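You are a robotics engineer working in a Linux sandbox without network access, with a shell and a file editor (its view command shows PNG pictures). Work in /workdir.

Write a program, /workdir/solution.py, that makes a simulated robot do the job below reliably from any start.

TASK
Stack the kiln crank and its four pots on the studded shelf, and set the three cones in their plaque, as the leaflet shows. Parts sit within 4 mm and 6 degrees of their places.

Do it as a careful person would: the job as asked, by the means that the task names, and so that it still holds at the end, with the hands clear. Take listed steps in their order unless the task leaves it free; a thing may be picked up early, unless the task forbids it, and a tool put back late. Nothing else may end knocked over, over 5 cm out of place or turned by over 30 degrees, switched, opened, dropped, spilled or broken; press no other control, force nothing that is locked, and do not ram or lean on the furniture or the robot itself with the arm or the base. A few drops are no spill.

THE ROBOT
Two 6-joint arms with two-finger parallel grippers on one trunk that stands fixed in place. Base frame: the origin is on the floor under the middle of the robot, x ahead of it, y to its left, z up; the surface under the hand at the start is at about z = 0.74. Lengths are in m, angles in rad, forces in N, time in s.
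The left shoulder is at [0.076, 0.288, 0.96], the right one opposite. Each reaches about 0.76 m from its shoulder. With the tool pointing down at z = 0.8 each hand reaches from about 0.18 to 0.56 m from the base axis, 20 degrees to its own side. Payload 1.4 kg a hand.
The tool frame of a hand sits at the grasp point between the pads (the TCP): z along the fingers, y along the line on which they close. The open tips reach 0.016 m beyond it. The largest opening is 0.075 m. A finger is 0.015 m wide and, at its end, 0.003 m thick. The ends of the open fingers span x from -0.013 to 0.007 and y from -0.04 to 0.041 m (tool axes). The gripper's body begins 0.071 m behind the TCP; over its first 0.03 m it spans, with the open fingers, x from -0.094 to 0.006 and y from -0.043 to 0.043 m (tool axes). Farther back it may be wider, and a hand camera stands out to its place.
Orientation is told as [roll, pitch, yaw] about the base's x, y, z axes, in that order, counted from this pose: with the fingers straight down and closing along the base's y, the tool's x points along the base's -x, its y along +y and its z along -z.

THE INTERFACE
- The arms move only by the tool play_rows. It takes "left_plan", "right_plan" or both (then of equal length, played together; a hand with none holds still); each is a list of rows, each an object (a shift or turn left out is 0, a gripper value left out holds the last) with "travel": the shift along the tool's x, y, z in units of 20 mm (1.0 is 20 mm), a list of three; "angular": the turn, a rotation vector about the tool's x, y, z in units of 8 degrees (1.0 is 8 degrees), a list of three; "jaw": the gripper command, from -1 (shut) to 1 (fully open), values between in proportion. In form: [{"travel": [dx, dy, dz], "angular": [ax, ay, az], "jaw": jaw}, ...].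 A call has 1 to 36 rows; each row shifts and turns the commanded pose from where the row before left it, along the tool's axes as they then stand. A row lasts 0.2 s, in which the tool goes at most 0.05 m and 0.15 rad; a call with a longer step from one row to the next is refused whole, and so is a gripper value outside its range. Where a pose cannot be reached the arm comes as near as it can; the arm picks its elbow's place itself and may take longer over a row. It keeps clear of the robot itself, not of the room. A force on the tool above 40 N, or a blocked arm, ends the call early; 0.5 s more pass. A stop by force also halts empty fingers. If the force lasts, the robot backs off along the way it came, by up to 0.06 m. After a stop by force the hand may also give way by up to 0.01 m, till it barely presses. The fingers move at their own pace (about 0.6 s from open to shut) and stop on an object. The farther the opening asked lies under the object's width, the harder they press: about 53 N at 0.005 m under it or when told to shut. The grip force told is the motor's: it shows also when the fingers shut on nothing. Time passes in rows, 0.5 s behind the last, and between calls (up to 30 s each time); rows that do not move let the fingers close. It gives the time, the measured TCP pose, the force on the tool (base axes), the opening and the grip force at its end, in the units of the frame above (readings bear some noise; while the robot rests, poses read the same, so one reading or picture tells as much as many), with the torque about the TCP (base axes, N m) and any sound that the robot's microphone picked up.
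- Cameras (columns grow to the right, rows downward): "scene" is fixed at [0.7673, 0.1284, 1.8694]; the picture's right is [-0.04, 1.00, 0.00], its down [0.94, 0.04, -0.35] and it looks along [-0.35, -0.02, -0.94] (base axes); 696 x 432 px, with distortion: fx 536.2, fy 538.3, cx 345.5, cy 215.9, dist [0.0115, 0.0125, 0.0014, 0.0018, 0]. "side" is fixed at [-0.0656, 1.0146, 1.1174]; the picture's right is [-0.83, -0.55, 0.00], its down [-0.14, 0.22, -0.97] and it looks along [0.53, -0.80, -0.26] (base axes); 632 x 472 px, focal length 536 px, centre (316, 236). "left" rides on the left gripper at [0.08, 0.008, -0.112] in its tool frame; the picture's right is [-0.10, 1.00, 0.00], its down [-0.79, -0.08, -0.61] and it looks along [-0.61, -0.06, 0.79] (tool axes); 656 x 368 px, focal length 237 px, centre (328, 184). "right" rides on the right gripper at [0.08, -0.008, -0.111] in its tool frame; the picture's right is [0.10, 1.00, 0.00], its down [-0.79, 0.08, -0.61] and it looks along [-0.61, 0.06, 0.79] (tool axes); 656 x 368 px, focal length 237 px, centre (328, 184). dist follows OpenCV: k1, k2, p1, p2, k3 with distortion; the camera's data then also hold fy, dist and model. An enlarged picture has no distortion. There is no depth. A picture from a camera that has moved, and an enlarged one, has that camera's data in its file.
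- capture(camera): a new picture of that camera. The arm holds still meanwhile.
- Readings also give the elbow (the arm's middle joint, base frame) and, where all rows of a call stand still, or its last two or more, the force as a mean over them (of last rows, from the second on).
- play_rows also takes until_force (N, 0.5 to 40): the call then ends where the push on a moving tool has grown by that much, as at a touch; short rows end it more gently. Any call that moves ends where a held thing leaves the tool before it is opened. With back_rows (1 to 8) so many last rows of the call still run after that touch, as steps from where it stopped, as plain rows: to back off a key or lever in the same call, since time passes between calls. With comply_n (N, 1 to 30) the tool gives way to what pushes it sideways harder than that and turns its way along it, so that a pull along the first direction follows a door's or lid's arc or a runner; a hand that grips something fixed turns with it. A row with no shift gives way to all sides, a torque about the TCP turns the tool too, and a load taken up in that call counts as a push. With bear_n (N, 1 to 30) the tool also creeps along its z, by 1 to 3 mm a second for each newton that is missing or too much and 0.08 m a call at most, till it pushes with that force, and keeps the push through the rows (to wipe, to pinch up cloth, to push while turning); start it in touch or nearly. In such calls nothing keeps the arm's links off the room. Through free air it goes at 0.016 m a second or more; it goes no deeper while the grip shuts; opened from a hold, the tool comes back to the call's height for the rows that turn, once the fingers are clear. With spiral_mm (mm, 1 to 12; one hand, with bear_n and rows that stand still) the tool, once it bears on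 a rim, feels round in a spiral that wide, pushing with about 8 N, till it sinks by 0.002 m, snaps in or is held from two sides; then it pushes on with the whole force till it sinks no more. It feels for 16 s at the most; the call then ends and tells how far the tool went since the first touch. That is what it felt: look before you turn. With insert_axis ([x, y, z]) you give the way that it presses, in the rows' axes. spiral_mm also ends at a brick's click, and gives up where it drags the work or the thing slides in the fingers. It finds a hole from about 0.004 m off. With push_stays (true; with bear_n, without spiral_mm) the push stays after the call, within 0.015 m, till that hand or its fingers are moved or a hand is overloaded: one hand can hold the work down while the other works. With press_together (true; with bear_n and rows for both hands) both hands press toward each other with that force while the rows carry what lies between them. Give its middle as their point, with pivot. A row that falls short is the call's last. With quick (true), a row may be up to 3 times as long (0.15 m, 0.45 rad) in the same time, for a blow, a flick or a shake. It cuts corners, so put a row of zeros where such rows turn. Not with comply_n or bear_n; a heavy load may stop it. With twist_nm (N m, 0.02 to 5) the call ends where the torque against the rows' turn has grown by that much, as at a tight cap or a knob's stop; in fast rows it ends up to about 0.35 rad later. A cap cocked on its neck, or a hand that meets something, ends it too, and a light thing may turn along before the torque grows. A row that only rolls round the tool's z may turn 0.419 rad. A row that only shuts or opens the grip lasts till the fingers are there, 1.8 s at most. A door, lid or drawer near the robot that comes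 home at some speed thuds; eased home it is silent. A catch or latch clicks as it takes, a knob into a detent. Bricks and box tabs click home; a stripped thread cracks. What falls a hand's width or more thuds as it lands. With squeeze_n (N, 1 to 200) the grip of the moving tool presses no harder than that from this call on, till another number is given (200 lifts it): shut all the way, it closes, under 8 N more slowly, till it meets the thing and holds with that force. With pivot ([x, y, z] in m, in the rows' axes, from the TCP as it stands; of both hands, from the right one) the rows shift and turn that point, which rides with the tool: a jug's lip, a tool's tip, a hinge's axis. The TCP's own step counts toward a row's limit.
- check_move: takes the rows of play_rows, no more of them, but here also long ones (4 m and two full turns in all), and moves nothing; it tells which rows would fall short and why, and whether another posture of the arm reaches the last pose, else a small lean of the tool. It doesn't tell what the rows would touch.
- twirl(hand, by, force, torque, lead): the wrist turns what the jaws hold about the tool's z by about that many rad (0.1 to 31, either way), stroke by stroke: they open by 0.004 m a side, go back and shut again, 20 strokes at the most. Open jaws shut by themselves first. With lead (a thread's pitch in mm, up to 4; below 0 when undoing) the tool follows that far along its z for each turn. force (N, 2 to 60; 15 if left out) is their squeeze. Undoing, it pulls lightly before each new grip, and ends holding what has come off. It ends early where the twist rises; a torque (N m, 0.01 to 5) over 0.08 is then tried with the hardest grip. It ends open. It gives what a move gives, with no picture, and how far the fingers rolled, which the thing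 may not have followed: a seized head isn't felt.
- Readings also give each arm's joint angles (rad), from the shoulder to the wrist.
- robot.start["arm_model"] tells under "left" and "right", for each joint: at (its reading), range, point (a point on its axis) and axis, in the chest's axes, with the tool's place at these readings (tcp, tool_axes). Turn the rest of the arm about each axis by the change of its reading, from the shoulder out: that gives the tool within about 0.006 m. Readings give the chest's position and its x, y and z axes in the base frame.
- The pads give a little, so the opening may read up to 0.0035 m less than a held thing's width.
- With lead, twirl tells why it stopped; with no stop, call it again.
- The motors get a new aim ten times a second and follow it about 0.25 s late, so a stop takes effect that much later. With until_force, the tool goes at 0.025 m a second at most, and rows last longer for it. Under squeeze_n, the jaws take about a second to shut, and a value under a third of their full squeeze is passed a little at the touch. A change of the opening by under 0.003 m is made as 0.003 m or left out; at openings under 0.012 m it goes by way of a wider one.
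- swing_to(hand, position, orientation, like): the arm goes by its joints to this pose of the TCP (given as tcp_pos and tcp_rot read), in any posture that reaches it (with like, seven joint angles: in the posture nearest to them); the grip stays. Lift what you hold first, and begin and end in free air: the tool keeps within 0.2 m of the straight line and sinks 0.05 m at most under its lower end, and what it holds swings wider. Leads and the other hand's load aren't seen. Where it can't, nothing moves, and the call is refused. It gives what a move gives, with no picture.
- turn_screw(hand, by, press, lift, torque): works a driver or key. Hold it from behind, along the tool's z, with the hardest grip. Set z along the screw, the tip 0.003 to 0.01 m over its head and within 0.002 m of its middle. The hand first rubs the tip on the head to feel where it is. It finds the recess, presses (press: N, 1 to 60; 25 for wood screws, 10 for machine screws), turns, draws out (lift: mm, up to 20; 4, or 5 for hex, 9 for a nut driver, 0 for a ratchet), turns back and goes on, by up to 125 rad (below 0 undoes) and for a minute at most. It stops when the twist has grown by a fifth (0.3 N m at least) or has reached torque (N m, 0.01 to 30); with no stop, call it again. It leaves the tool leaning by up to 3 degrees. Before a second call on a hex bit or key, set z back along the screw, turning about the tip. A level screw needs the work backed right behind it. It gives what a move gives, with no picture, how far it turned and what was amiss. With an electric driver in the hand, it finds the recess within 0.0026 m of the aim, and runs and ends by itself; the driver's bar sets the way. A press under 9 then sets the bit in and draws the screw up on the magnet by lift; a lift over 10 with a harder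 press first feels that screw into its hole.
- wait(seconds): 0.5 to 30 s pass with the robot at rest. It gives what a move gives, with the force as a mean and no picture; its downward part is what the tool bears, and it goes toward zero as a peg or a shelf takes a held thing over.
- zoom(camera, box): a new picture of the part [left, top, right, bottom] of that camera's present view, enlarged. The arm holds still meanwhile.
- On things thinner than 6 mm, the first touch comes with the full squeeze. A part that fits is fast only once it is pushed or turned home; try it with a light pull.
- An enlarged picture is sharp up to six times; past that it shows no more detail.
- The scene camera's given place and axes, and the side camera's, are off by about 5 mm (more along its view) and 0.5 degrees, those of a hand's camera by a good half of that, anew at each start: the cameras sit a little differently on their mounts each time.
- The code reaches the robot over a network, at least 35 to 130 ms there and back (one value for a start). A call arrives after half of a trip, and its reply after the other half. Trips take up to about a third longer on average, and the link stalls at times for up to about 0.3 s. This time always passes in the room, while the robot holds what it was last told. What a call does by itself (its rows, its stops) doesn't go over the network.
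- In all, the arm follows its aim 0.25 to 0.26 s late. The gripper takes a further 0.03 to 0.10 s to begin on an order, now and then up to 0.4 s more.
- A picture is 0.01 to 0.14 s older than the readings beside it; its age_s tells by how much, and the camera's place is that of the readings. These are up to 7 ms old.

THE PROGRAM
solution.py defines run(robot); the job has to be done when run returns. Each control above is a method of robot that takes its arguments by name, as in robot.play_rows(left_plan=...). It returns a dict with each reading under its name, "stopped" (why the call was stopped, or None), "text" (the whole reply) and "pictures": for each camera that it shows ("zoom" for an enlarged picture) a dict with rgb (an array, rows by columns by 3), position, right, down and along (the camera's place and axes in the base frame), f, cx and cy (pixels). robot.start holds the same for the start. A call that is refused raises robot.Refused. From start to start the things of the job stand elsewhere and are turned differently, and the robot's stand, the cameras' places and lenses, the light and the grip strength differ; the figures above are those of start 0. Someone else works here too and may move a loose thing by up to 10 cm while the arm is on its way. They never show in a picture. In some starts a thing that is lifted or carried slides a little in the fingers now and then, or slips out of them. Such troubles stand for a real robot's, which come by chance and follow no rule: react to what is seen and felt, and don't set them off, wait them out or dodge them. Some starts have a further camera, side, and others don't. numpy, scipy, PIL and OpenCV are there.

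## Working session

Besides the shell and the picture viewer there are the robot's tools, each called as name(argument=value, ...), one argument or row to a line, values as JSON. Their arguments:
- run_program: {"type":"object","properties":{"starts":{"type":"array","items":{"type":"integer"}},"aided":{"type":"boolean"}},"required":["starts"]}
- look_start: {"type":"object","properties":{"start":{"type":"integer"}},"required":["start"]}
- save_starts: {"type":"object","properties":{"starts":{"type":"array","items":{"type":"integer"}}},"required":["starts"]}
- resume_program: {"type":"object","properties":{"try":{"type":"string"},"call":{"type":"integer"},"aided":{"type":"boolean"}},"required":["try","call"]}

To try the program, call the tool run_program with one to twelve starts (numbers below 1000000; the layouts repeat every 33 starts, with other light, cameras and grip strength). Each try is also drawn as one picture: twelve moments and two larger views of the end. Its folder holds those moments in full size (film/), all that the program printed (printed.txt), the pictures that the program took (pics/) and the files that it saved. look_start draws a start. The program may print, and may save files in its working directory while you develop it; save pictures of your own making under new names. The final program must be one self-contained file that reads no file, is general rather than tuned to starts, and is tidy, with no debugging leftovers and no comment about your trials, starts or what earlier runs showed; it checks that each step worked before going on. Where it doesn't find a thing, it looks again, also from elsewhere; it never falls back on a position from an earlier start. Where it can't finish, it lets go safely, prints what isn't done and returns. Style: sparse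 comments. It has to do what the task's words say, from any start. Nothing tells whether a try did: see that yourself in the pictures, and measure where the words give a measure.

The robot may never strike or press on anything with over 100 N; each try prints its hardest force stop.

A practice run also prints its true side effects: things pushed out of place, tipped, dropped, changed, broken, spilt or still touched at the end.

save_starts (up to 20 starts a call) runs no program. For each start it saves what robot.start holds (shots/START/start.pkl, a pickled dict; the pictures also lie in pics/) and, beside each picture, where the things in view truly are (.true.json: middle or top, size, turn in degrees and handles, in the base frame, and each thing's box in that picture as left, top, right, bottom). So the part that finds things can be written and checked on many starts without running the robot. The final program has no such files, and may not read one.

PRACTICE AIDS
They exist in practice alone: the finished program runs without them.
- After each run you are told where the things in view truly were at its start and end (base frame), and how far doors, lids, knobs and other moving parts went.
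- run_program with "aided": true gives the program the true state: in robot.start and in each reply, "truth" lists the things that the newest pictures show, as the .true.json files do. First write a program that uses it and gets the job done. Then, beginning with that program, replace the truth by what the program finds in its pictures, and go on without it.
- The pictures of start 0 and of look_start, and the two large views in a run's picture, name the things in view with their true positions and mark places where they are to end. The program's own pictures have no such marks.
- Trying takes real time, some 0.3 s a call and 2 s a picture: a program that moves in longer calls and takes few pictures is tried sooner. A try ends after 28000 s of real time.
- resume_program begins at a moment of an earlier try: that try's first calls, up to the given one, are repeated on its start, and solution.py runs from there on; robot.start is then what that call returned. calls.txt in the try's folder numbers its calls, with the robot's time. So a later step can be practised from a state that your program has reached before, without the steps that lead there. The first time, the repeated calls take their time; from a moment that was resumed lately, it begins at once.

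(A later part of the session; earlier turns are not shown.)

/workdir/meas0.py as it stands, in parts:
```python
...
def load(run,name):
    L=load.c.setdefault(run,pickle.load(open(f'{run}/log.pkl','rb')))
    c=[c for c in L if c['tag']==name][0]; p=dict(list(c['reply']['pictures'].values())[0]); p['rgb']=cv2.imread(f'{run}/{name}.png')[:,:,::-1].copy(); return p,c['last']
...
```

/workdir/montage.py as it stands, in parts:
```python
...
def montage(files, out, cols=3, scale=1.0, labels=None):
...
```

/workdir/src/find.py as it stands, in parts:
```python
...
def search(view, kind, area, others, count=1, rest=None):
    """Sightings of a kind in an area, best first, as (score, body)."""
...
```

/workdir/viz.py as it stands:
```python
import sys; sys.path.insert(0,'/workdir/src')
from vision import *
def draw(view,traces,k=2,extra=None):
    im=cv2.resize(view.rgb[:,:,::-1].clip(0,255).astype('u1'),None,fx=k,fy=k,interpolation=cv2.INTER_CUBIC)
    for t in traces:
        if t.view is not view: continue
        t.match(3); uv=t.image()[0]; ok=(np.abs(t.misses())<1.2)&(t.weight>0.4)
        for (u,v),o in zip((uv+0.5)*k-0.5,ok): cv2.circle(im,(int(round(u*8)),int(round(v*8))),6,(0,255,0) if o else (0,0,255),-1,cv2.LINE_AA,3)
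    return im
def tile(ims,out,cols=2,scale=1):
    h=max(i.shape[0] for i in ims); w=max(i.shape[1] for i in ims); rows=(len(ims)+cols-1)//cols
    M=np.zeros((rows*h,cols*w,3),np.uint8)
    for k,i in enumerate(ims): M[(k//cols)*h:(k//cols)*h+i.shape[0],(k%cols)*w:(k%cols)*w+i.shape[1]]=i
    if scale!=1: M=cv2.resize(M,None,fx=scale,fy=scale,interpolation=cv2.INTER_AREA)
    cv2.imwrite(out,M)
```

run_program(
  starts=[131,132,133,134,135,136,137,138,139,140],
)

```text
start 131: the program ran to its end; ended at 2656 s after 1220 calls; force stops 0; side effects: none; picture: runs/036_start131/film.png
truly, at the start (base frame, m): studded kiln shelf middle [0.586, 0.101, 0.752], turned -91.0 degrees; blue sake cup middle [0.336, -0.302, 0.768], turned -29.0 degrees; tall crank pillar middle [0.43, -0.155, 0.785], turned 47.0 degrees; tall crank pillar middle [0.479, -0.289, 0.785], turned -106.0 degrees; tall crank pillar middle [0.678, -0.07, 0.785], turned 48.0 degrees; three-armed setter middle [0.425, 0.305, 0.746], turned -87.0 degrees; pink ramekin middle [0.617, -0.176, 0.755], turned 61.0 degrees; short crank pillar middle [0.368, 0.149, 0.77], turned 134.0 degrees; short crank pillar middle [0.562, -0.386, 0.77], turned 57.0 degrees; short crank pillar middle [0.532, -0.051, 0.77], turned -16.0 degrees; three-armed setter middle [0.592, 0.311, 0.746], turned -83.0 degrees; green ramekin middle [0.654, -0.317, 0.755], turned 166.0 degrees; short crank pillar middle [0.393, 0.051, 0.77], turned -23.0 degrees; short crank pillar middle [0.55, -0.245, 0.77], turned -93.0 degrees; short crank pillar middle [0.437, -0.208, 0.77], turned 90.0 degrees; three-armed setter middle [0.468, 0.512, 0.746], turned -163.0 degrees
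truly, at the end (base frame, m): studded kiln shelf middle [0.586, 0.101, 0.752], turned -91.0 degrees; blue sake cup middle [0.609, 0.101, 0.784], turned 17.0 degrees; tall crank pillar middle [0.57, 0.04, 0.801], turned -1.0 degrees; tall crank pillar middle [0.681, 0.1, 0.801], turned -45.0 degrees; tall crank pillar middle [0.573, 0.164, 0.801], turned 77.0 degrees; three-armed setter middle [0.627, 0.1, 0.832], turned -91.0 degrees; pink ramekin middle [0.609, 0.101, 0.853], turned 139.0 degrees; short crank pillar middle [0.574, 0.163, 0.868], turned 148.0 degrees; short crank pillar middle [0.572, 0.038, 0.92], turned 116.0 degrees; short crank pillar middle [0.571, 0.039, 0.868], turned -2.0 degrees; three-armed setter middle [0.627, 0.1, 0.884], turned -91.0 degrees; green ramekin middle [0.61, 0.101, 0.905], turned -151.0 degrees; short crank pillar middle [0.681, 0.1, 0.868], turned 6.0 degrees; short crank pillar middle [0.574, 0.163, 0.92], turned -33.0 degrees; short crank pillar middle [0.682, 0.099, 0.92], turned 134.0 degrees; three-armed setter middle [0.601, 0.084, 0.936], turned 149.0 degrees
Setback: something holds the tall up
Setback: something holds the tall up
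Setback: something holds the tall up
Setback: the tall has slid in the fingers
Setback: the left arm was stopped: stopped in row 7 (left hand): the held thing left the tool; the commanded pose is now the measured one
Setback: the red is not where it was
Setback: the purple is not where it was
Setback: no arm can bring a red part to its place
Setback: no arm can bring a red part to its place
Setback: no arm can bring a red part to its place
Setback: the red is not where it was
Setback: no arm can bring a red part to its place
Setback: no arm can bring a red part to its place
Setback: no arm can bring a red part to its place
Setback: no arm can bring a red part to its place
Setback: no arm can bring a red part to its place
Setback: no arm can bring a red part to its place
Setback: no arm can bring a red part to its place
Not done: the red part is not in its place, nor what follows it in the leaflet.

start 132: the program ran to its end; ended at 1289 s after 808 calls; force stops 0; side effects: none; picture: runs/036_start132/film.png
truly, at the start (base frame, m): studded kiln shelf middle [0.537, 0.138, 0.752], turned -92.0 degrees; blue sake cup middle [0.566, -0.202, 0.768], turned -83.0 degrees; tall crank pillar middle [0.627, -0.199, 0.785], turned 36.0 degrees; tall crank pillar middle [0.376, -0.079, 0.785], turned 167.0 degrees; tall crank pillar middle [0.359, -0.138, 0.785], turned -26.0 degrees; three-armed setter middle [0.394, 0.339, 0.746], turned -93.0 degrees; pink ramekin middle [0.534, -0.054, 0.755], turned -32.0 degrees; short crank pillar middle [0.306, 0.093, 0.77], turned 108.0 degrees; short crank pillar middle [0.636, -0.016, 0.77], turned 157.0 degrees; short crank pillar middle [0.468, -0.28, 0.77], turned -80.0 degrees; three-armed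 setter middle [0.564, 0.336, 0.746], turned -90.0 degrees; green ramekin middle [0.358, -0.235, 0.755], turned -145.0 degrees; short crank pillar middle [0.476, -0.144, 0.77], turned -18.0 degrees; short crank pillar middle [0.386, 0.114, 0.77], turned -47.0 degrees; short crank pillar middle [0.605, -0.118, 0.77], turned -39.0 degrees; three-armed setter middle [0.518, 0.539, 0.746], turned 27.0 degrees
truly, at the end (base frame, m): studded kiln shelf middle [0.537, 0.138, 0.752], turned -92.0 degrees; blue sake cup middle [0.56, 0.138, 0.784], turned -56.0 degrees; tall crank pillar middle [0.52, 0.076, 0.801], turned 63.0 degrees; tall crank pillar middle [0.632, 0.133, 0.801], turned 179.0 degrees; tall crank pillar middle [0.526, 0.201, 0.801], turned 17.0 degrees; three-armed setter middle [0.578, 0.138, 0.884], turned -93.0 degrees; pink ramekin middle [0.559, 0.137, 0.853], turned -18.0 degrees; short crank pillar middle [0.631, 0.135, 0.92], turned 149.0 degrees; short crank pillar middle [0.526, 0.202, 0.92], turned 139.0 degrees; short crank pillar middle [0.52, 0.077, 0.868], turned -51.0 degrees; three-armed setter middle [0.577, 0.138, 0.936], turned -92.0 degrees; green ramekin middle [0.56, 0.138, 0.905], turned -111.0 degrees; short crank pillar middle [0.631, 0.134, 0.868], turned 8.0 degrees; short crank pillar middle [0.526, 0.202, 0.868], turned -32.0 degrees; short crank pillar middle [0.521, 0.078, 0.92], turned -13.0 degrees; three-armed setter middle [0.578, 0.136, 0.832], turned -93.0 degrees
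Setback: the pink has slid in the fingers
Done.

start 133: the program ran to its end; ended at 1150 s after 684 calls; force stops 0; side effects: none; picture: runs/036_start133/film.png
truly, at the start (base frame, m): studded kiln shelf middle [0.487, 0.089, 0.752], turned -93.0 degrees; blue sake cup middle [0.521, -0.374, 0.768], turned 110.0 degrees; tall crank pillar middle [0.497, -0.159, 0.785], turned 83.0 degrees; tall crank pillar middle [0.474, -0.288, 0.785], turned -91.0 degrees; tall crank pillar middle [0.478, -0.228, 0.785], turned -150.0 degrees; three-armed setter middle [0.338, 0.304, 0.746], turned -85.0 degrees; pink ramekin middle [0.543, -0.26, 0.755], turned -175.0 degrees; short crank pillar middle [0.344, -0.226, 0.77], turned 113.0 degrees; short crank pillar middle [0.399, -0.263, 0.77], turned 82.0 degrees; short crank pillar middle [0.586, -0.111, 0.77], turned 30.0 degrees; three-armed setter middle [0.516, 0.31, 0.746], turned 97.0 degrees; green ramekin middle [0.319, -0.339, 0.755], turned 156.0 degrees; short crank pillar middle [0.486, -0.091, 0.77], turned 111.0 degrees; short crank pillar middle [0.565, -0.178, 0.77], turned 172.0 degrees; short crank pillar middle [0.335, 0.014, 0.77], turned 156.0 degrees; three-armed setter middle [0.329, 0.485, 0.746], turned -86.0 degrees
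truly, at the end (base frame, m): studded kiln shelf middle [0.487, 0.089, 0.752], turned -93.0 degrees; blue sake cup middle [0.509, 0.088, 0.784], turned 167.0 degrees; tall crank pillar middle [0.582, 0.085, 0.801], turned 110.0 degrees; tall crank pillar middle [0.477, 0.151, 0.801], turned -49.0 degrees; tall crank pillar middle [0.47, 0.027, 0.801], turned -123.0 degrees; three-armed setter middle [0.528, 0.087, 0.936], turned -93.0 degrees; pink ramekin middle [0.509, 0.088, 0.853], turned -147.0 degrees; short crank pillar middle [0.471, 0.027, 0.92], turned 141.0 degrees; short crank pillar middle [0.476, 0.152, 0.92], turned 80.0 degrees; short crank pillar middle [0.583, 0.084, 0.92], turned 43.0 degrees; three-armed setter middle [0.501, 0.104, 0.832], turned 27.0 degrees; green ramekin middle [0.511, 0.088, 0.905], turned 154.0 degrees; short crank pillar middle [0.582, 0.084, 0.868], turned 154.0 degrees; short crank pillar middle [0.47, 0.027, 0.868], turned -161.0 degrees; short crank pillar middle [0.477, 0.152, 0.868], turned 138.0 degrees; three-armed setter middle [0.5, 0.072, 0.884], turned 147.0 degrees
Done.

start 134: the program ran to its end; ended at 1261 s after 799 calls; force stops 0; side effects: none; picture: runs/036_start134/film.png
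truly, at the start (base frame, m): studded kiln shelf middle [0.583, 0.051, 0.752], turned -86.0 degrees; blue sake cup middle [0.667, -0.402, 0.768], turned -82.0 degrees; tall crank pillar middle [0.581, -0.098, 0.785], turned -5.0 degrees; tall crank pillar middle [0.644, -0.131, 0.785], turned -166.0 degrees; tall crank pillar middle [0.538, -0.227, 0.785], turned -93.0 degrees; three-armed setter middle [0.44, 0.272, 0.746], turned -103.0 degrees; pink ramekin middle [0.546, -0.422, 0.755], turned 100.0 degrees; short crank pillar middle [0.657, -0.214, 0.77], turned 107.0 degrees; short crank pillar middle [0.416, -0.095, 0.77], turned 164.0 degrees; short crank pillar middle [0.694, -0.148, 0.77], turned 75.0 degrees; three-armed setter middle [0.634, 0.284, 0.746], turned -90.0 degrees; green ramekin middle [0.465, -0.323, 0.755], turned 67.0 degrees; short crank pillar middle [0.427, 0.014, 0.77], turned 36.0 degrees; short crank pillar middle [0.397, -0.361, 0.77], turned -27.0 degrees; short crank pillar middle [0.669, -0.306, 0.77], turned 144.0 degrees; three-armed setter middle [0.516, 0.484, 0.746], turned -109.0 degrees
truly, at the end (base frame, m): studded kiln shelf middle [0.583, 0.051, 0.752], turned -86.0 degrees; blue sake cup middle [0.605, 0.053, 0.784], turned -34.0 degrees; tall crank pillar middle [0.677, 0.058, 0.801], turned 28.0 degrees; tall crank pillar middle [0.564, 0.112, 0.801], turned -133.0 degrees; tall crank pillar middle [0.573, -0.012, 0.801], turned -59.0 degrees; three-armed setter middle [0.598, 0.034, 0.936], turned 154.0 degrees; pink ramekin middle [0.605, 0.053, 0.853], turned 134.0 degrees; short crank pillar middle [0.564, 0.111, 0.868], turned 135.0 degrees; short crank pillar middle [0.574, -0.013, 0.868], turned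 168.0 degrees; short crank pillar middle [0.564, 0.111, 0.92], turned 94.0 degrees; three-armed setter middle [0.624, 0.053, 0.884], turned -86.0 degrees; green ramekin middle [0.606, 0.052, 0.905], turned 160.0 degrees; short crank pillar middle [0.677, 0.057, 0.868], turned 55.0 degrees; short crank pillar middle [0.677, 0.056, 0.92], turned 67.0 degrees; short crank pillar middle [0.574, -0.014, 0.92], turned 178.0 degrees; three-armed setter middle [0.598, 0.036, 0.832], turned 154.0 degrees
Setback: the short has slid in the fingers
Done.

start 135: the program ran to its end; ended at 1261 s after 764 calls; force stops 0; side effects: none; picture: runs/036_start135/film.png
truly, at the start (base frame, m): studded kiln shelf middle [0.52, 0.109, 0.752], turned -93.0 degrees; blue sake cup middle [0.603, -0.308, 0.768], turned -88.0 degrees; tall crank pillar middle [0.309, -0.042, 0.785], turned -89.0 degrees; tall crank pillar middle [0.467, -0.244, 0.785], turned -1.0 degrees; tall crank pillar middle [0.545, -0.152, 0.785], turned -111.0 degrees; three-armed setter middle [0.39, 0.328, 0.746], turned -91.0 degrees; pink ramekin middle [0.549, -0.082, 0.755], turned -177.0 degrees; short crank pillar middle [0.409, -0.188, 0.77], turned 142.0 degrees; short crank pillar middle [0.324, -0.198, 0.77], turned -55.0 degrees; short crank pillar middle [0.606, -0.381, 0.77], turned -161.0 degrees; three-armed setter middle [0.594, 0.324, 0.746], turned -87.0 degrees; green ramekin middle [0.384, -0.32, 0.755], turned 115.0 degrees; short crank pillar middle [0.368, 0.066, 0.77], turned 57.0 degrees; short crank pillar middle [0.631, -0.086, 0.77], turned -22.0 degrees; short crank pillar middle [0.523, -0.213, 0.77], turned -104.0 degrees; three-armed setter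 middle [0.471, 0.527, 0.746], turned -26.0 degrees
truly, at the end (base frame, m): studded kiln shelf middle [0.52, 0.109, 0.752], turned -93.0 degrees; blue sake cup middle [0.542, 0.108, 0.784], turned -60.0 degrees; tall crank pillar middle [0.614, 0.103, 0.801], turned -47.0 degrees; tall crank pillar middle [0.503, 0.048, 0.801], turned 26.0 degrees; tall crank pillar middle [0.51, 0.172, 0.801], turned -84.0 degrees; three-armed setter middle [0.535, 0.124, 0.936], turned -154.0 degrees; pink ramekin middle [0.541, 0.108, 0.853], turned -165.0 degrees; short crank pillar middle [0.615, 0.102, 0.92], turned 154.0 degrees; short crank pillar middle [0.614, 0.103, 0.868], turned -13.0 degrees; short crank pillar middle [0.502, 0.048, 0.92], turned -120.0 degrees; three-armed setter middle [0.559, 0.106, 0.884], turned -94.0 degrees; green ramekin middle [0.543, 0.109, 0.905], turned 142.0 degrees; short crank pillar middle [0.51, 0.172, 0.868], turned 68.0 degrees; short crank pillar middle [0.51, 0.172, 0.92], turned 7.0 degrees; short crank pillar middle [0.502, 0.048, 0.868], turned -77.0 degrees; three-armed setter middle [0.56, 0.106, 0.832], turned -94.0 degrees
Setback: the left arm was stopped: stopped in row 17 (left hand): the held thing left the tool; the commanded pose is now the measured one
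Done.

start 136: the program ran to its end; ended at 1013 s after 653 calls; force stops 0; side effects: none; picture: runs/036_start136/film.png
truly, at the start (base frame, m): studded kiln shelf middle [0.525, 0.2, 0.752], turned -90.0 degrees; blue sake cup middle [0.585, -0.146, 0.768], turned -75.0 degrees; tall crank pillar middle [0.455, 0.067, 0.785], turned 52.0 degrees; tall crank pillar middle [0.378, -0.127, 0.785], turned -50.0 degrees; tall crank pillar middle [0.497, -0.189, 0.785], turned 106.0 degrees; three-armed setter middle [0.402, 0.447, 0.746], turned 92.0 degrees; pink ramekin middle [0.449, -0.109, 0.755], turned 118.0 degrees; short crank pillar middle [0.524, -0.016, 0.77], turned -127.0 degrees; short crank pillar middle [0.365, 0.001, 0.77], turned 43.0 degrees; short crank pillar middle [0.602, 0.034, 0.77], turned -114.0 degrees; three-armed setter middle [0.568, 0.431, 0.746], turned -91.0 degrees; green ramekin middle [0.342, -0.2, 0.755], turned 168.0 degrees; short crank pillar middle [0.313, 0.331, 0.77], turned -162.0 degrees; short crank pillar middle [0.437, -0.262, 0.77], turned 145.0 degrees; short crank pillar middle [0.435, 0.018, 0.77], turned 168.0 degrees; three-armed setter middle [0.51, 0.679, 0.746], turned -25.0 degrees
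truly, at the end (base frame, m): studded kiln shelf middle [0.525, 0.2, 0.752], turned -90.0 degrees; blue sake cup middle [0.546, 0.2, 0.784], turned -90.0 degrees; tall crank pillar middle [0.62, 0.2, 0.801], turned 66.0 degrees; tall crank pillar middle [0.511, 0.262, 0.801], turned 11.0 degrees; tall crank pillar middle [0.511, 0.138, 0.801], turned 136.0 degrees; three-armed setter middle [0.539, 0.215, 0.832], turned 30.0 degrees; pink ramekin middle [0.546, 0.2, 0.853], turned 163.0 degrees; short crank pillar middle [0.62, 0.199, 0.868], turned -113.0 degrees; short crank pillar middle [0.511, 0.263, 0.868], turned 59.0 degrees; short crank pillar middle [0.621, 0.199, 0.92], turned -115.0 degrees; three-armed setter middle [0.538, 0.184, 0.884], turned 150.0 degrees; green ramekin middle [0.548, 0.2, 0.905], turned 168.0 degrees; short crank pillar middle [0.512, 0.262, 0.92], turned 138.0 degrees; short crank pillar middle [0.511, 0.138, 0.92], turned -169.0 degrees; short crank pillar middle [0.512, 0.138, 0.868], turned 154.0 degrees; three-armed setter middle [0.565, 0.199, 0.936], turned -90.0 degrees
Done.

start 137: the program ran to its end; ended at 1038 s after 720 calls; force stops 0; side effects: none; picture: runs/036_start137/film.png
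truly, at the start (base frame, m): studded kiln shelf middle [0.432, 0.207, 0.752], turned -85.0 degrees; blue sake cup middle [0.507, 0.041, 0.768], turned 93.0 degrees; tall crank pillar middle [0.326, 0.052, 0.785], turned -63.0 degrees; tall crank pillar middle [0.382, -0.16, 0.785], turned 26.0 degrees; tall crank pillar middle [0.456, -0.031, 0.785], turned -83.0 degrees; three-armed setter middle [0.298, 0.412, 0.746], turned -90.0 degrees; pink ramekin middle [0.273, -0.154, 0.755], turned 175.0 degrees; short crank pillar middle [0.214, 0.116, 0.77], turned 169.0 degrees; short crank pillar middle [0.398, -0.003, 0.77], turned 147.0 degrees; short crank pillar middle [0.275, 0.111, 0.77], turned 165.0 degrees; three-armed setter middle [0.464, 0.412, 0.746], turned -89.0 degrees; green ramekin middle [0.406, -0.245, 0.755], turned -138.0 degrees; short crank pillar middle [0.276, -0.262, 0.77], turned 56.0 degrees; short crank pillar middle [0.241, 0.168, 0.77], turned -111.0 degrees; short crank pillar middle [0.334, -0.038, 0.77], turned -152.0 degrees; three-armed setter middle [0.333, 0.612, 0.746], turned -133.0 degrees
truly, at the end (base frame, m): studded kiln shelf middle [0.432, 0.207, 0.752], turned -85.0 degrees; blue sake cup middle [0.456, 0.21, 0.784], turned 113.0 degrees; tall crank pillar middle [0.525, 0.215, 0.801], turned -26.0 degrees; tall crank pillar middle [0.413, 0.269, 0.801], turned 76.0 degrees; tall crank pillar middle [0.424, 0.145, 0.801], turned -63.0 degrees; three-armed setter middle [0.447, 0.193, 0.884], turned 155.0 degrees; pink ramekin middle [0.455, 0.21, 0.853], turned -135.0 degrees; short crank pillar middle [0.413, 0.268, 0.92], turned -36.0 degrees; short crank pillar middle [0.526, 0.215, 0.868], turned -164.0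 degrees; short crank pillar middle [0.424, 0.145, 0.868], turned 155.0 degrees; three-armed setter middle [0.472, 0.211, 0.936], turned -85.0 degrees; green ramekin middle [0.455, 0.209, 0.905], turned -100.0 degrees; short crank pillar middle [0.526, 0.215, 0.92], turned 121.0 degrees; short crank pillar middle [0.424, 0.144, 0.92], turned -31.0 degrees; short crank pillar middle [0.413, 0.268, 0.868], turned -117.0 degrees; three-armed setter middle [0.446, 0.193, 0.832], turned 155.0 degrees
Done.

start 138: the program ran to its end; ended at 1311 s after 831 calls; force stops 0; side effects: none; picture: runs/036_start138/film.png
truly, at the start (base frame, m): studded kiln shelf middle [0.578, 0.09, 0.752], turned 3.0 degrees; blue sake cup middle [0.667, -0.352, 0.768], turned -110.0 degrees; tall crank pillar middle [0.665, -0.206, 0.785], turned 74.0 degrees; tall crank pillar middle [0.614, -0.153, 0.785], turned -44.0 degrees; tall crank pillar middle [0.535, -0.231, 0.785], turned -127.0 degrees; three-armed setter middle [0.461, 0.314, 0.746], turned -88.0 degrees; pink ramekin middle [0.406, -0.298, 0.755], turned -83.0 degrees; short crank pillar middle [0.371, -0.222, 0.77], turned -51.0 degrees; short crank pillar middle [0.532, -0.16, 0.77], turned 45.0 degrees; short crank pillar middle [0.487, -0.387, 0.77], turned 149.0 degrees; three-armed setter middle [0.655, 0.305, 0.746], turned -86.0 degrees; green ramekin middle [0.581, -0.378, 0.755], turned -82.0 degrees; short crank pillar middle [0.438, 0.011, 0.77], turned -4.0 degrees; short crank pillar middle [0.52, -0.109, 0.77], turned -169.0 degrees; short crank pillar middle [0.614, -0.069, 0.77], turned 131.0 degrees; three-armed setter middle [0.632, 0.494, 0.746], turned -98.0 degrees
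truly, at the end (base frame, m): studded kiln shelf middle [0.578, 0.089, 0.752], turned 3.0 degrees; blue sake cup middle [0.577, 0.112, 0.784], turned -48.0 degrees; tall crank pillar middle [0.641, 0.078, 0.801], turned 91.0 degrees; tall crank pillar middle [0.516, 0.073, 0.801], turned -27.0 degrees; tall crank pillar middle [0.573, 0.184, 0.801], turned -79.0 degrees; three-armed setter middle [0.593, 0.103, 0.832], turned -117.0 degrees; pink ramekin middle [0.577, 0.111, 0.853], turned -65.0 degrees; short crank pillar middle [0.641, 0.079, 0.868], turned -18.0 degrees; short crank pillar middle [0.573, 0.183, 0.92], turned 92.0 degrees; short crank pillar middle [0.517, 0.073, 0.868], turned -164.0 degrees; three-armed setter middle [0.593, 0.103, 0.884], turned -117.0 degrees; green ramekin middle [0.578, 0.113, 0.905], turned -35.0 degrees; short crank pillar middle [0.573, 0.184, 0.868], turned 28.0 degrees; short crank pillar middle [0.641, 0.079, 0.92], turned -151.0 degrees; short crank pillar middle [0.517, 0.073, 0.92], turned 149.0 degrees; three-armed setter middle [0.592, 0.103, 0.936], turned -117.0 degrees
Setback: the plaque has slid in the fingers
Setback: the plaque has slid in the fingers
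Setback: the plaque has slid in the fingers
Setback: the plaque has slid in the fingers
Setback: the plaque has slid in the fingers
Setback: the plaque has slid in the fingers
Setback: the plaque has shifted
Done.

start 139: the program ran to its end; ended at 1238 s after 758 calls; force stops 0; side effects: none; picture: runs/036_start139/film.png
truly, at the start (base frame, m): studded kiln shelf middle [0.44, 0.116, 0.752], turned -91.0 degrees; blue sake cup middle [0.218, -0.288, 0.768], turned -171.0 degrees; tall crank pillar middle [0.333, -0.214, 0.785], turned -172.0 degrees; tall crank pillar middle [0.443, -0.299, 0.785], turned -89.0 degrees; tall crank pillar middle [0.454, -0.087, 0.785], turned 128.0 degrees; three-armed setter middle [0.272, 0.329, 0.746], turned -89.0 degrees; pink ramekin middle [0.39, -0.37, 0.755], turned -149.0 degrees; short crank pillar middle [0.529, -0.095, 0.77], turned -164.0 degrees; short crank pillar middle [0.309, -0.343, 0.77], turned 60.0 degrees; short crank pillar middle [0.291, 0.026, 0.77], turned 113.0 degrees; three-armed setter middle [0.442, 0.343, 0.746], turned -84.0 degrees; green ramekin middle [0.483, -0.208, 0.755], turned -123.0 degrees; short crank pillar middle [0.243, -0.084, 0.77], turned 51.0 degrees; short crank pillar middle [0.29, 0.141, 0.77], turned -75.0 degrees; short crank pillar middle [0.497, -0.024, 0.77], turned 148.0 degrees; three-armed setter middle [0.387, 0.536, 0.746], turned 14.0 degrees
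truly, at the end (base frame, m): studded kiln shelf middle [0.44, 0.116, 0.752], turned -91.0 degrees; blue sake cup middle [0.462, 0.115, 0.784], turned -77.0 degrees; tall crank pillar middle [0.426, 0.178, 0.801], turned -128.0 degrees; tall crank pillar middle [0.426, 0.054, 0.801], turned -46.0 degrees; tall crank pillar middle [0.534, 0.116, 0.801], turned 157.0 degrees; three-armed setter middle [0.481, 0.114, 0.936], turned -90.0 degrees; pink ramekin middle [0.463, 0.117, 0.853], turned -94.0 degrees; short crank pillar middle [0.535, 0.115, 0.92], turned -149.0 degrees; short crank pillar middle [0.427, 0.054, 0.92], turned 149.0 degrees; short crank pillar middle [0.427, 0.178, 0.92], turned 112.0 degrees; three-armed setter middle [0.481, 0.115, 0.884], turned -90.0 degrees; green ramekin middle [0.464, 0.116, 0.905], turned -95.0 degrees; short crank pillar middle [0.535, 0.115, 0.868], turned 110.0 degrees; short crank pillar middle [0.427, 0.178, 0.868], turned -76.0 degrees; short crank pillar middle [0.427, 0.053, 0.868], turned 146.0 degrees; three-armed setter middle [0.481, 0.115, 0.832], turned -90.0 degrees
Done.

start 140: the program ran to its end; ended at 1086 s after 700 calls; force stops 0; side effects: none; picture: runs/036_start140/film.png
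truly, at the start (base frame, m): studded kiln shelf middle [0.475, 0.15, 0.752], turned -90.0 degrees; blue sake cup middle [0.576, -0.265, 0.768], turned 33.0 degrees; tall crank pillar middle [0.463, -0.21, 0.785], turned 4.0 degrees; tall crank pillar middle [0.471, 0.006, 0.785], turned -119.0 degrees; tall crank pillar middle [0.538, -0.118, 0.785], turned 148.0 degrees; three-armed setter middle [0.352, 0.369, 0.746], turned -87.0 degrees; pink ramekin middle [0.459, -0.291, 0.755], turned -82.0 degrees; short crank pillar middle [0.387, -0.241, 0.77], turned -155.0 degrees; short crank pillar middle [0.316, -0.145, 0.77], turned -70.0 degrees; short crank pillar middle [0.374, -0.195, 0.77], turned 179.0 degrees; three-armed setter middle [0.554, 0.359, 0.746], turned -74.0 degrees; green ramekin middle [0.551, -0.024, 0.755], turned 128.0 degrees; short crank pillar middle [0.286, 0.048, 0.77], turned -166.0 degrees; short crank pillar middle [0.291, -0.203, 0.77], turned 43.0 degrees; short crank pillar middle [0.257, -0.019, 0.77], turned -54.0 degrees; three-armed setter middle [0.447, 0.578, 0.746], turned -58.0 degrees
truly, at the end (base frame, m): studded kiln shelf middle [0.475, 0.15, 0.752], turned -90.0 degrees; blue sake cup middle [0.497, 0.15, 0.784], turned 79.0 degrees; tall crank pillar middle [0.461, 0.087, 0.801], turned 34.0 degrees; tall crank pillar middle [0.569, 0.15, 0.801], turned -88.0 degrees; tall crank pillar middle [0.461, 0.213, 0.801], turned 178.0 degrees; three-armed setter middle [0.489, 0.134, 0.832], turned 150.0 degrees; pink ramekin middle [0.498, 0.151, 0.853], turned -82.0 degrees; short crank pillar middle [0.462, 0.213, 0.92], turned -124.0 degrees; short crank pillar middle [0.461, 0.088, 0.868], turned -70.0 degrees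; short crank pillar middle [0.462, 0.088, 0.92], turned -150.0 degrees; three-armed setter middle [0.516, 0.15, 0.884], turned -90.0 degrees; green ramekin middle [0.499, 0.15, 0.905], turned 129.0 degrees; short crank pillar middle [0.569, 0.15, 0.868], turned -120.0 degrees; short crank pillar middle [0.569, 0.149, 0.92], turned 89.0 degrees; short crank pillar middle [0.461, 0.213, 0.868], turned -23.0 degrees; three-armed setter middle [0.515, 0.15, 0.936], turned -90.0 degrees
Done.
```

View /workdir/runs/036_start131/film.png

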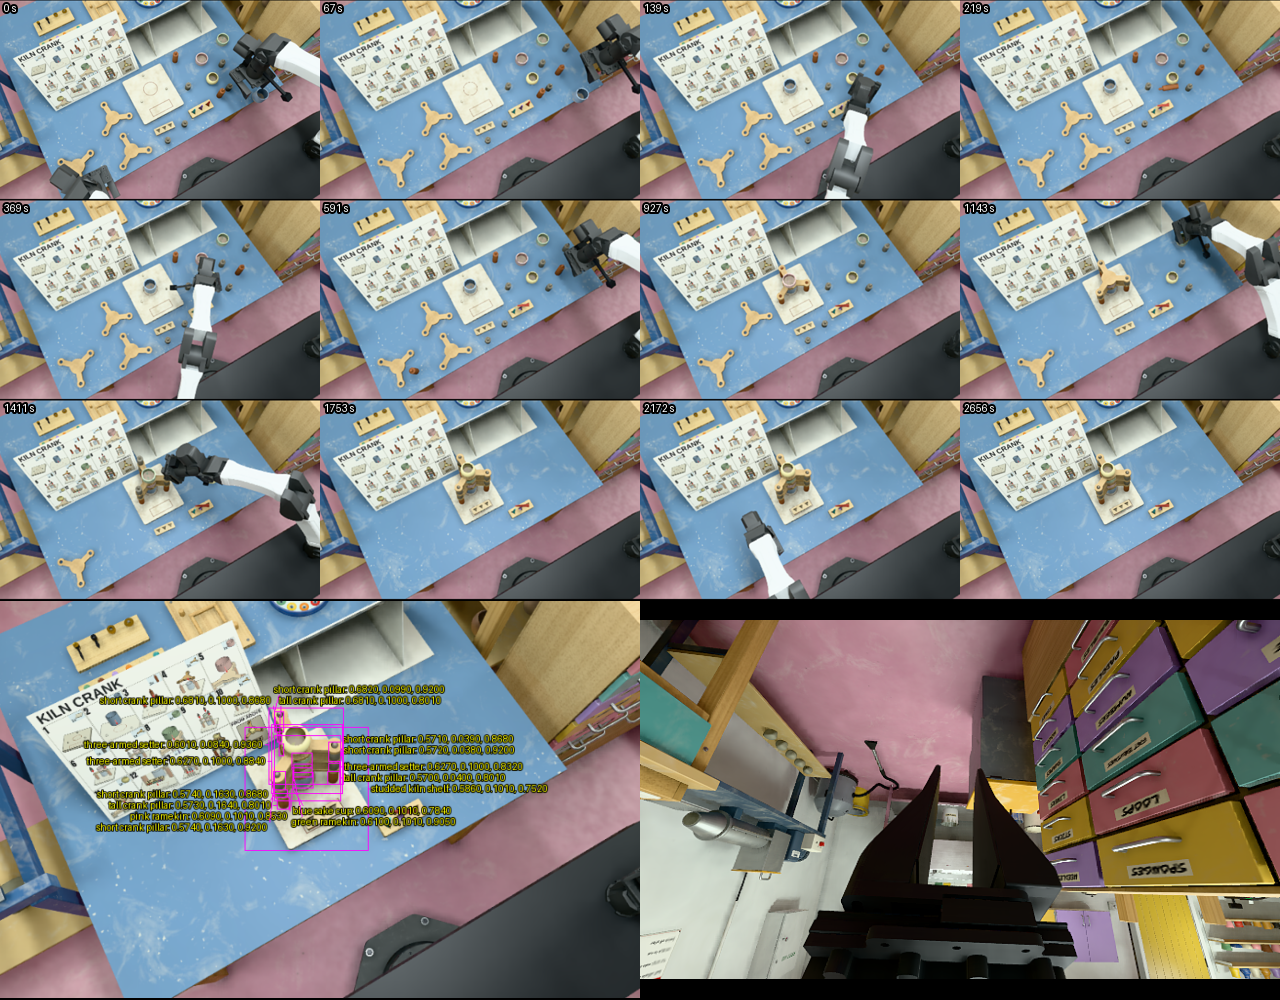

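```bash
cd /workdir; ls runs/036_start131 runs/036_start131/film; ls runs/036_start131/pics | wc -l; ls runs/036_start131/pics | tail -5; head -5 runs/036_start131/calls.txt; ls runs | tail -12; df -h . | tail -1
```

```text
runs/036_start131:
calls.txt
film
film.png
pics
printed.txt
solution.py

runs/036_start131/film:
00_0s.png
01_67s.png
02_139s.png
03_219s.png
04_369s.png
05_591s.png
06_927s.png
07_1143s.png
08_1411s.png
09_1753s.png
10_2172s.png
11_2656s.png
1058
990_right.png
992_right.json
992_right.png
996_left.json
996_left.png
1 8.2 s play_rows
2 9.2 s play_rows
3 14.8 s play_rows
4 14.9 s zoom
5 15.0 s zoom
034_start29
035_start29
036_start131
036_start132
036_start133
036_start134
036_start135
036_start136
036_start137
036_start138
036_start139
036_start140
/dev/vda        252G   19G   63G  23% /
```

```bash
cd /workdir && awk '$2>95 && $2<260' runs/036_start131/calls.txt | tr '\n' ';' | cut -c1-3000; echo; cat pics.py; cat montage.py
```

```text
31 97.9 s play_rows;32 102.1 s play_rows;33 102.2 s capture;34 103.2 s zoom;35 104.7 s play_rows;36 105.9 s play_rows;37 106.0 s capture;38 106.6 s zoom;39 107.9 s play_rows;40 108.9 s play_rows;41 110.7 s play_rows;42 112.3 s play_rows;43 112.4 s capture;44 112.7 s zoom;45 120.8 s play_rows;46 120.8 s capture;47 121.1 s zoom;48 122.9 s play_rows;49 123.0 s capture;50 123.3 s zoom;51 124.8 s play_rows;52 125.8 s play_rows;53 126.8 s play_rows;54 127.8 s play_rows;55 128.9 s play_rows;56 130.3 s play_rows;57 130.4 s capture;58 130.9 s zoom;59 132.9 s play_rows;60 133.9 s play_rows;61 138.8 s play_rows;62 138.9 s capture;63 139.3 s zoom;64 140.9 s play_rows;65 142.1 s play_rows;66 142.2 s capture;67 142.7 s zoom;68 144.2 s play_rows;69 145.2 s play_rows;70 146.2 s play_rows;71 148.0 s play_rows;72 150.1 s play_rows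;73 150.2 s capture;74 150.5 s zoom;75 157.7 s play_rows;76 157.8 s capture;77 158.1 s zoom;78 160.0 s play_rows;79 160.1 s capture;80 160.4 s zoom;81 162.5 s play_rows;82 164.6 s wait;83 167.0 s play_rows;84 169.1 s play_rows;85 169.2 s capture;86 169.5 s zoom;87 171.6 s play_rows;88 171.7 s capture;89 172.0 s zoom;90 174.2 s play_rows;91 176.2 s wait;92 178.7 s play_rows;93 180.5 s play_rows;94 180.6 s capture;95 181.4 s zoom;96 184.0 s play_rows;97 184.1 s capture;98 184.3 s zoom;99 186.4 s play_rows;100 188.5 s wait;101 190.9 s play_rows;102 196.4 s play_rows;103 196.5 s capture;104 196.9 s zoom;105 200.0 s wait;106 202.2 s play_rows;107 204.8 s play_rows;108 206.8 s wait;109 209.0 s play_rows;110 209.1 s capture;111 210.2 s zoom;112 218.7 s play_rows;113 220.2 s play_rows;114 220.4 s zoom;115 220.5 s zoom;116 220.6 s zoom;117 220.7 s zoom;118 220.8 s zoom;119 220.9 s zoom;120 221.0 s zoom;121 221.1 s zoom;122 222.8 s zoom;123 235.4 s play_rows;124 237.8 s play_rows;125 238.8 s play_rows;126 238.9 s capture;127 239.3 s zoom;128 243.6 s wait;129 245.4 s play_rows;130 245.4 s capture;131 254.3 s play_rows;132 255.9 s play_rows;133 256.0 s zoom;134 256.1 s zoom;135 256.2 s zoom;136 256.3 s zoom;137 256.4 s zoom;138 256.5 s zoom;139 256.6 s zoom;140 256.7 s zoom;

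# pics.py RUN out cols scale n1 n2 ...: montage of the logged pictures of these calls
import sys,glob; from dev import read_log; import cv2,numpy as np
from viz import tile
run,out,cols,scale=sys.argv[1:5]; want=list(map(int,sys.argv[5:])); ims={}
for i,(n,kw,r) in enumerate(read_log(glob.glob('runs/%s*/log.pkl'%run)[0],want)):
    if i in want and n!='start':
        for p in r['pictures'].values():
            im=np.ascontiguousarray(p['rgb'][:,:,2::-1]); cv2.putText(im,str(i),(4,18),0,0.6,(0,255,255),2); ims[i]=im
    if i>=max(want): break
tile([ims[i] for i in want if i in ims],out,int(cols),float(scale))
import sys, cv2, numpy as np
def montage(files, out, cols=3, scale=1.0, labels=None):
    ims=[cv2.imread(f) for f in files]
    h=max(i.shape[0] for i in ims); w=max(i.shape[1] for i in ims)
    rows=(len(ims)+cols-1)//cols
    M=np.zeros((rows*h,cols*w,3),np.uint8)
    for k,i in enumerate(ims):
        i=i.copy()
        cv2.putText(i,(labels[k] if labels else files[k][-28:]),(3,14),cv2.FONT_HERSHEY_SIMPLEX,0.45,(0,255,255),1)
        M[(k//cols)*h:(k//cols)*h+i.shape[0],(k%cols)*w:(k%cols)*w+i.shape[1]]=i
    if scale!=1: M=cv2.resize(M,None,fx=scale,fy=scale,interpolation=cv2.INTER_AREA if scale<1 else cv2.INTER_CUBIC)
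    cv2.imwrite(out,M)
if __name__=='__main__':
    montage(sys.argv[4:],sys.argv[1],int(sys.argv[2]),float(sys.argv[3]))
```

```bash
cd /workdir && for s in 132 133 134 135 136 137 138 139 140; do d=runs/036_start$s; echo $s $(tail -22 $d/calls.txt | awk '{printf "%s:%s ",$1,$4}'); done
```

```text
132 787:zoom 788:play_rows 789:play_rows 790:play_rows 791:play_rows 792:play_rows 793:play_rows 794:play_rows 795:play_rows 796:play_rows 797:capture 798:zoom 799:play_rows 800:play_rows 801:zoom 802:zoom 803:zoom 804:zoom 805:zoom 806:zoom 807:zoom 808:zoom
133 663:play_rows 664:capture 665:zoom 666:play_rows 667:play_rows 668:play_rows 669:play_rows 670:play_rows 671:play_rows 672:play_rows 673:play_rows 674:capture 675:zoom 676:play_rows 677:play_rows 678:zoom 679:zoom 680:zoom 681:zoom 682:zoom 683:zoom 684:zoom
134 778:capture 779:zoom 780:play_rows 781:play_rows 782:play_rows 783:play_rows 784:play_rows 785:play_rows 786:play_rows 787:play_rows 788:play_rows 789:play_rows 790:capture 791:zoom 792:play_rows 793:play_rows 794:zoom 795:zoom 796:zoom 797:zoom 798:zoom 799:zoom
135 743:play_rows 744:play_rows 745:play_rows 746:play_rows 747:play_rows 748:play_rows 749:play_rows 750:play_rows 751:play_rows 752:play_rows 753:capture 754:zoom 755:play_rows 756:play_rows 757:zoom 758:zoom 759:zoom 760:zoom 761:zoom 762:zoom 763:zoom 764:zoom
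136 632:zoom 633:play_rows 634:capture 635:zoom 636:play_rows 637:play_rows 638:play_rows 639:play_rows 640:play_rows 641:play_rows 642:capture 643:zoom 644:play_rows 645:play_rows 646:zoom 647:zoom 648:zoom 649:zoom 650:zoom 651:zoom 652:zoom 653:zoom
137 699:capture 700:zoom 701:play_rows 702:play_rows 703:play_rows 704:play_rows 705:play_rows 706:play_rows 707:play_rows 708:play_rows 709:play_rows 710:capture 711:zoom 712:play_rows 713:play_rows 714:zoom 715:zoom 716:zoom 717:zoom 718:zoom 719:zoom 720:zoom
138 810:zoom 811:play_rows 812:capture 813:zoom 814:play_rows 815:play_rows 816:play_rows 817:play_rows 818:play_rows 819:play_rows 820:play_rows 821:capture 822:zoom 823:play_rows 824:play_rows 825:zoom 826:zoom 827:zoom 828:zoom 829:zoom 830:zoom 831:zoom
139 737:play_rows 738:capture 739:zoom 740:play_rows 741:play_rows 742:play_rows 743:play_rows 744:play_rows 745:play_rows 746:play_rows 747:play_rows 748:play_rows 749:capture 750:zoom 751:play_rows 752:play_rows 753:zoom 754:zoom 755:zoom 756:zoom 757:zoom 758:zoom
140 679:zoom 680:play_rows 681:capture 682:zoom 683:play_rows 684:play_rows 685:play_rows 686:play_rows 687:play_rows 688:play_rows 689:capture 690:zoom 691:play_rows 692:play_rows 693:zoom 694:zoom 695:zoom 696:zoom 697:zoom 698:zoom 699:zoom 700:zoom
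```

```bash
cd /workdir && cat > upics.py <<'E'
# upics.py RUN out cols scale calls...: montage of a try's saved pictures
import sys,glob; from montage import montage
run,out,cols,scale=sys.argv[1:5]; d=glob.glob('runs/%s*'%run)[0]; fs=[];ls=[]
for n in sys.argv[5:]:
    g=glob.glob('%s/pics/%03d_*.png'%(d,int(n)))
    if g: fs.append(g[0]); ls.append(n)
montage(fs,out,int(cols),float(scale),ls)
E
ls runs/036_start131/pics | sort -n | sed -n 20,80p | grep png | tr '\n' ' '; python upics.py 036_start131 tmp/a.png 3 0.8 62 66 73 76 79 80 85 88 94 97 103 110
```

```text
011_zoom.png 012_zoom.png 013_zoom.png 014_zoom.png 019_left.png 022_left.png 025_left.png 026_zoom.png 032_right.png 035_right.png 037_right.png 044_left.png 045_zoom.png 049_left.png 050_zoom.png 056_left.png 057_zoom.png 060_left.png 061_zoom.png 063_left.png 064_zoom.png 072_left.png 073_zoom.png 078_left.png 079_zoom.png 082_left.png 083_zoom.png 090_left.png 091_zoom.png 094_left.png 095_zoom.png 
```

View /workdir/tmp/a.png

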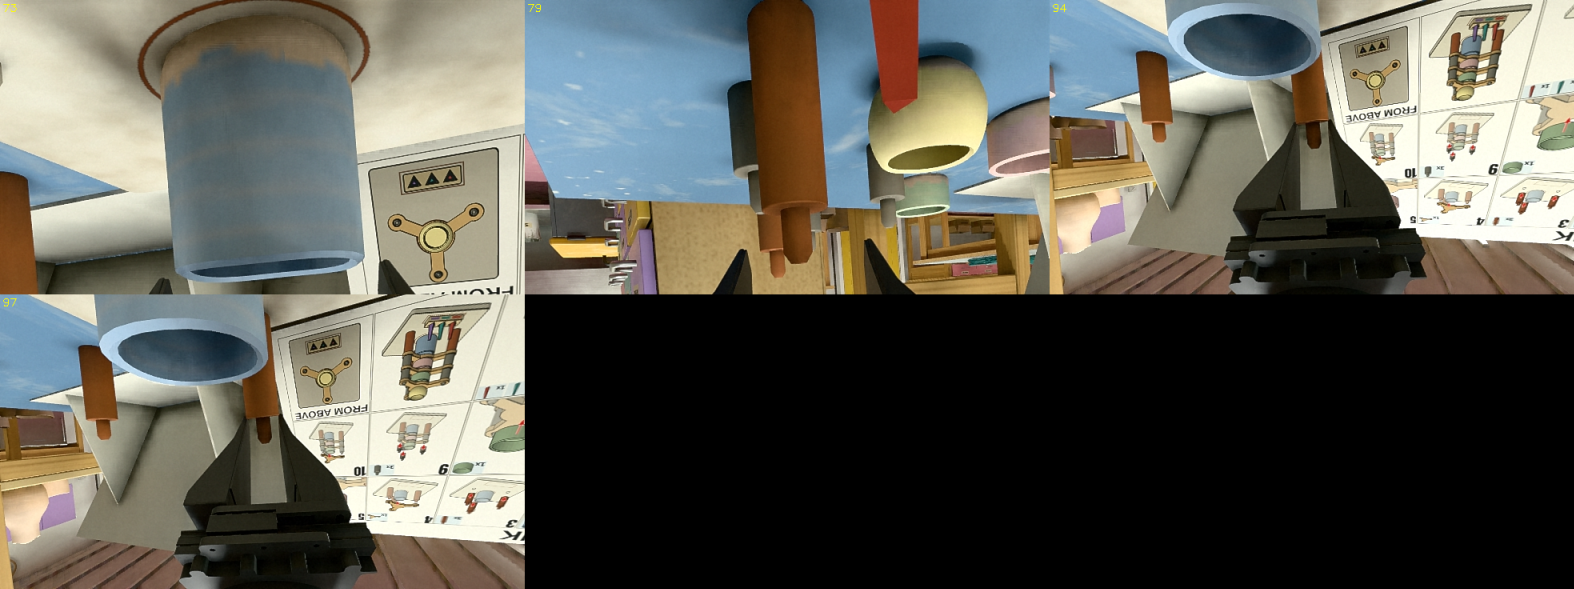

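```bash
cd /workdir && cat > upics.py <<'E'
# upics.py RUN out cols scale calls...: montage of a try's saved pictures (by call number)
import sys,glob,os; from montage import montage
def index(run):
    d=glob.glob('runs/%s*'%run)[0]
    calls=[int(l.split()[0]) for l in open(d+'/calls.txt') if l.split()[-1] in('capture','zoom')]
    fs=sorted((f for f in glob.glob(d+'/pics/*.png') if int(os.path.basename(f).split('_')[0])),key=lambda f:int(os.path.basename(f).split('_')[0]))
    return dict(zip(calls,fs)),len(calls),len(fs)
if __name__=='__main__':
    run,out,cols,scale=sys.argv[1:5]; m,a,b=index(run); print(a,b)
    ns=[int(n) for n in sys.argv[5:] if int(n) in m]
    montage([m[n] for n in ns],out,int(cols),float(scale),[str(n) for n in ns])
E
python upics.py 036_start131 tmp/a.png 3 0.8 73 76 79 80 85 88 94 97 103 104 110 111
```

```text
525 525
```

View /workdir/tmp/a.png

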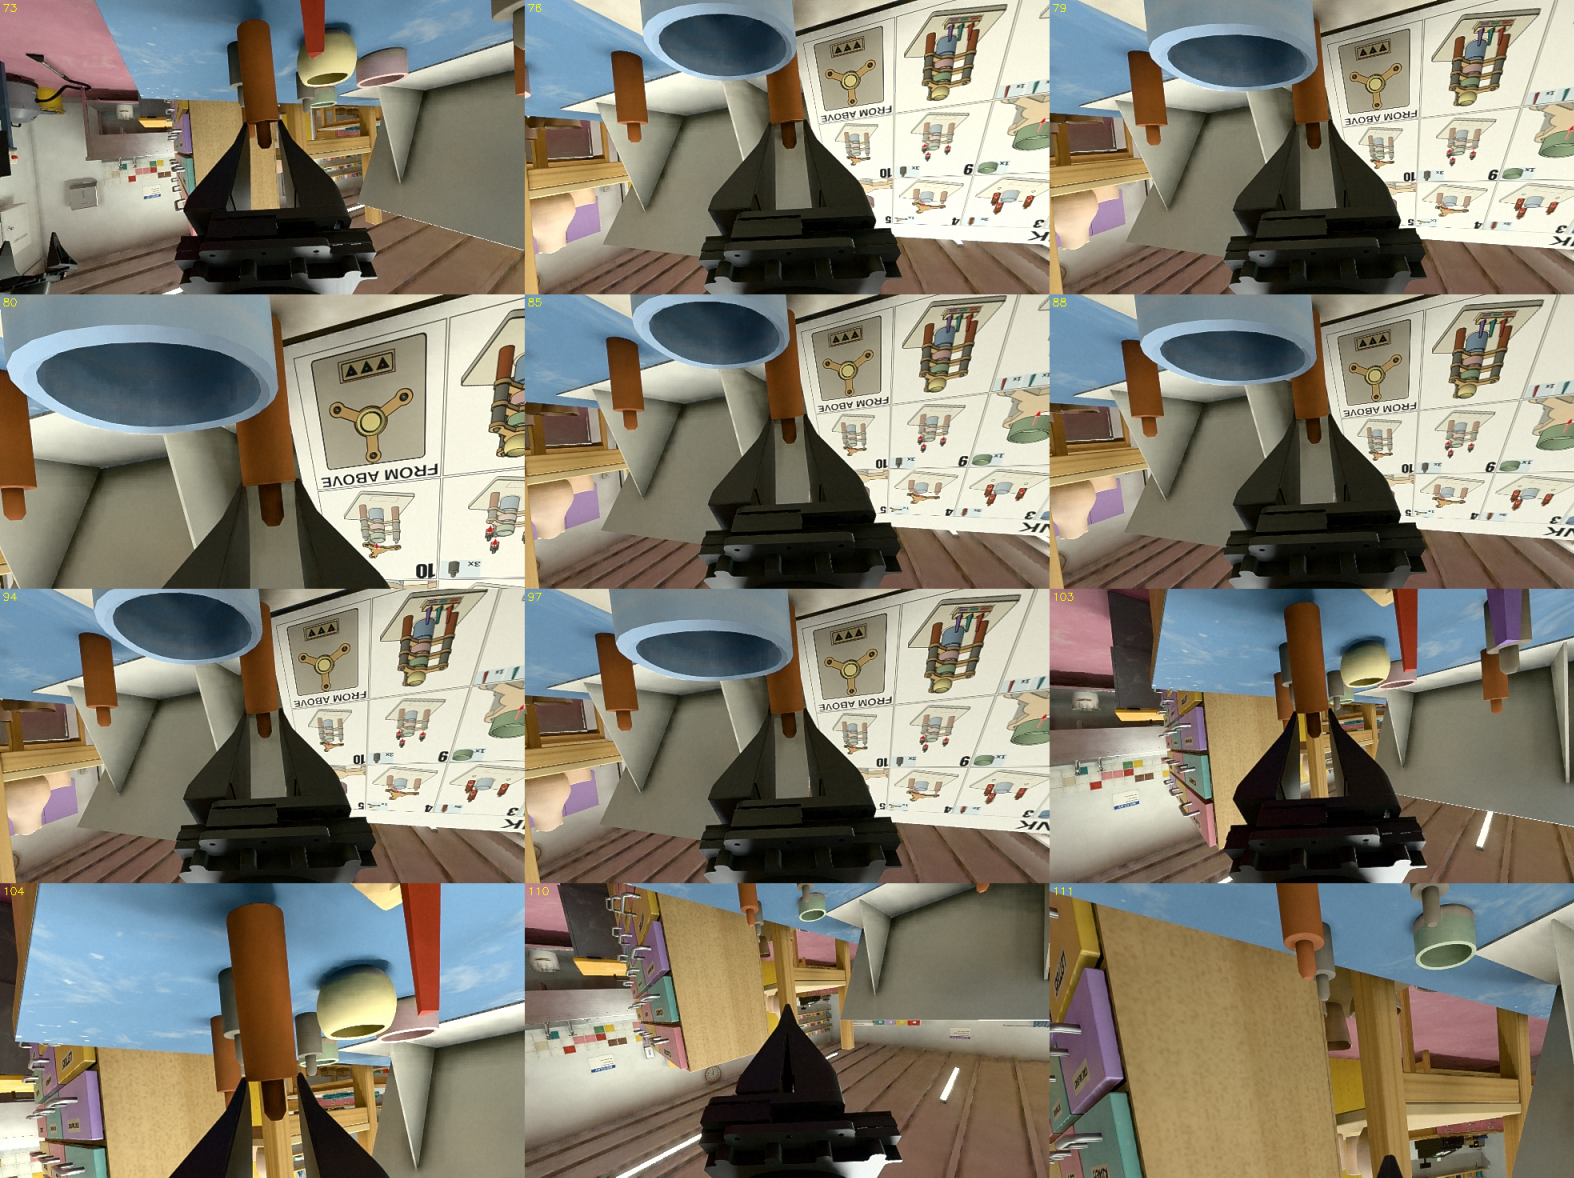

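```bash
cd /workdir && cat > uend.py <<'E'
# uend.py NNN out: for each try, the last hand picture and the last scene zoom that holds the shelf
import sys,glob,json,re,cv2,numpy as np; from upics import index; from montage import montage
def go(pref,out,shelves):
    fs=[];ls=[]
    for s,(x,y) in shelves.items():
        m,_,_=index('%s_start%d'%(pref,s)); ks=sorted(m)
        hand=[k for k in ks if re.search('left|right',m[k])][-1]
        best=None
        for k in [k for k in ks if k>hand+1][-9:]:
            j=json.load(open(m[k][:-3]+'json'))
            if best is None: print(j) if s==min(shelves) else 0
            best=k
        fs+=[m[hand]]; ls+=[str(s)]
    montage(fs,out,3,0.8,ls)
go('036','tmp/a.png',{s:(0,0) for s in range(132,141)})
E
python uend.py
```

```text
{'position': [0.1494, 0.3499, 1.8798], 'right': [-0.6073, -0.7945, 0.0], 'down': [-0.7471, 0.571, -0.3402], 'along': [0.2703, -0.2066, -0.9404], 'f': 1273.6, 'cx': 770.8, 'cy': 483.0, 'age_s': 0.091}
```

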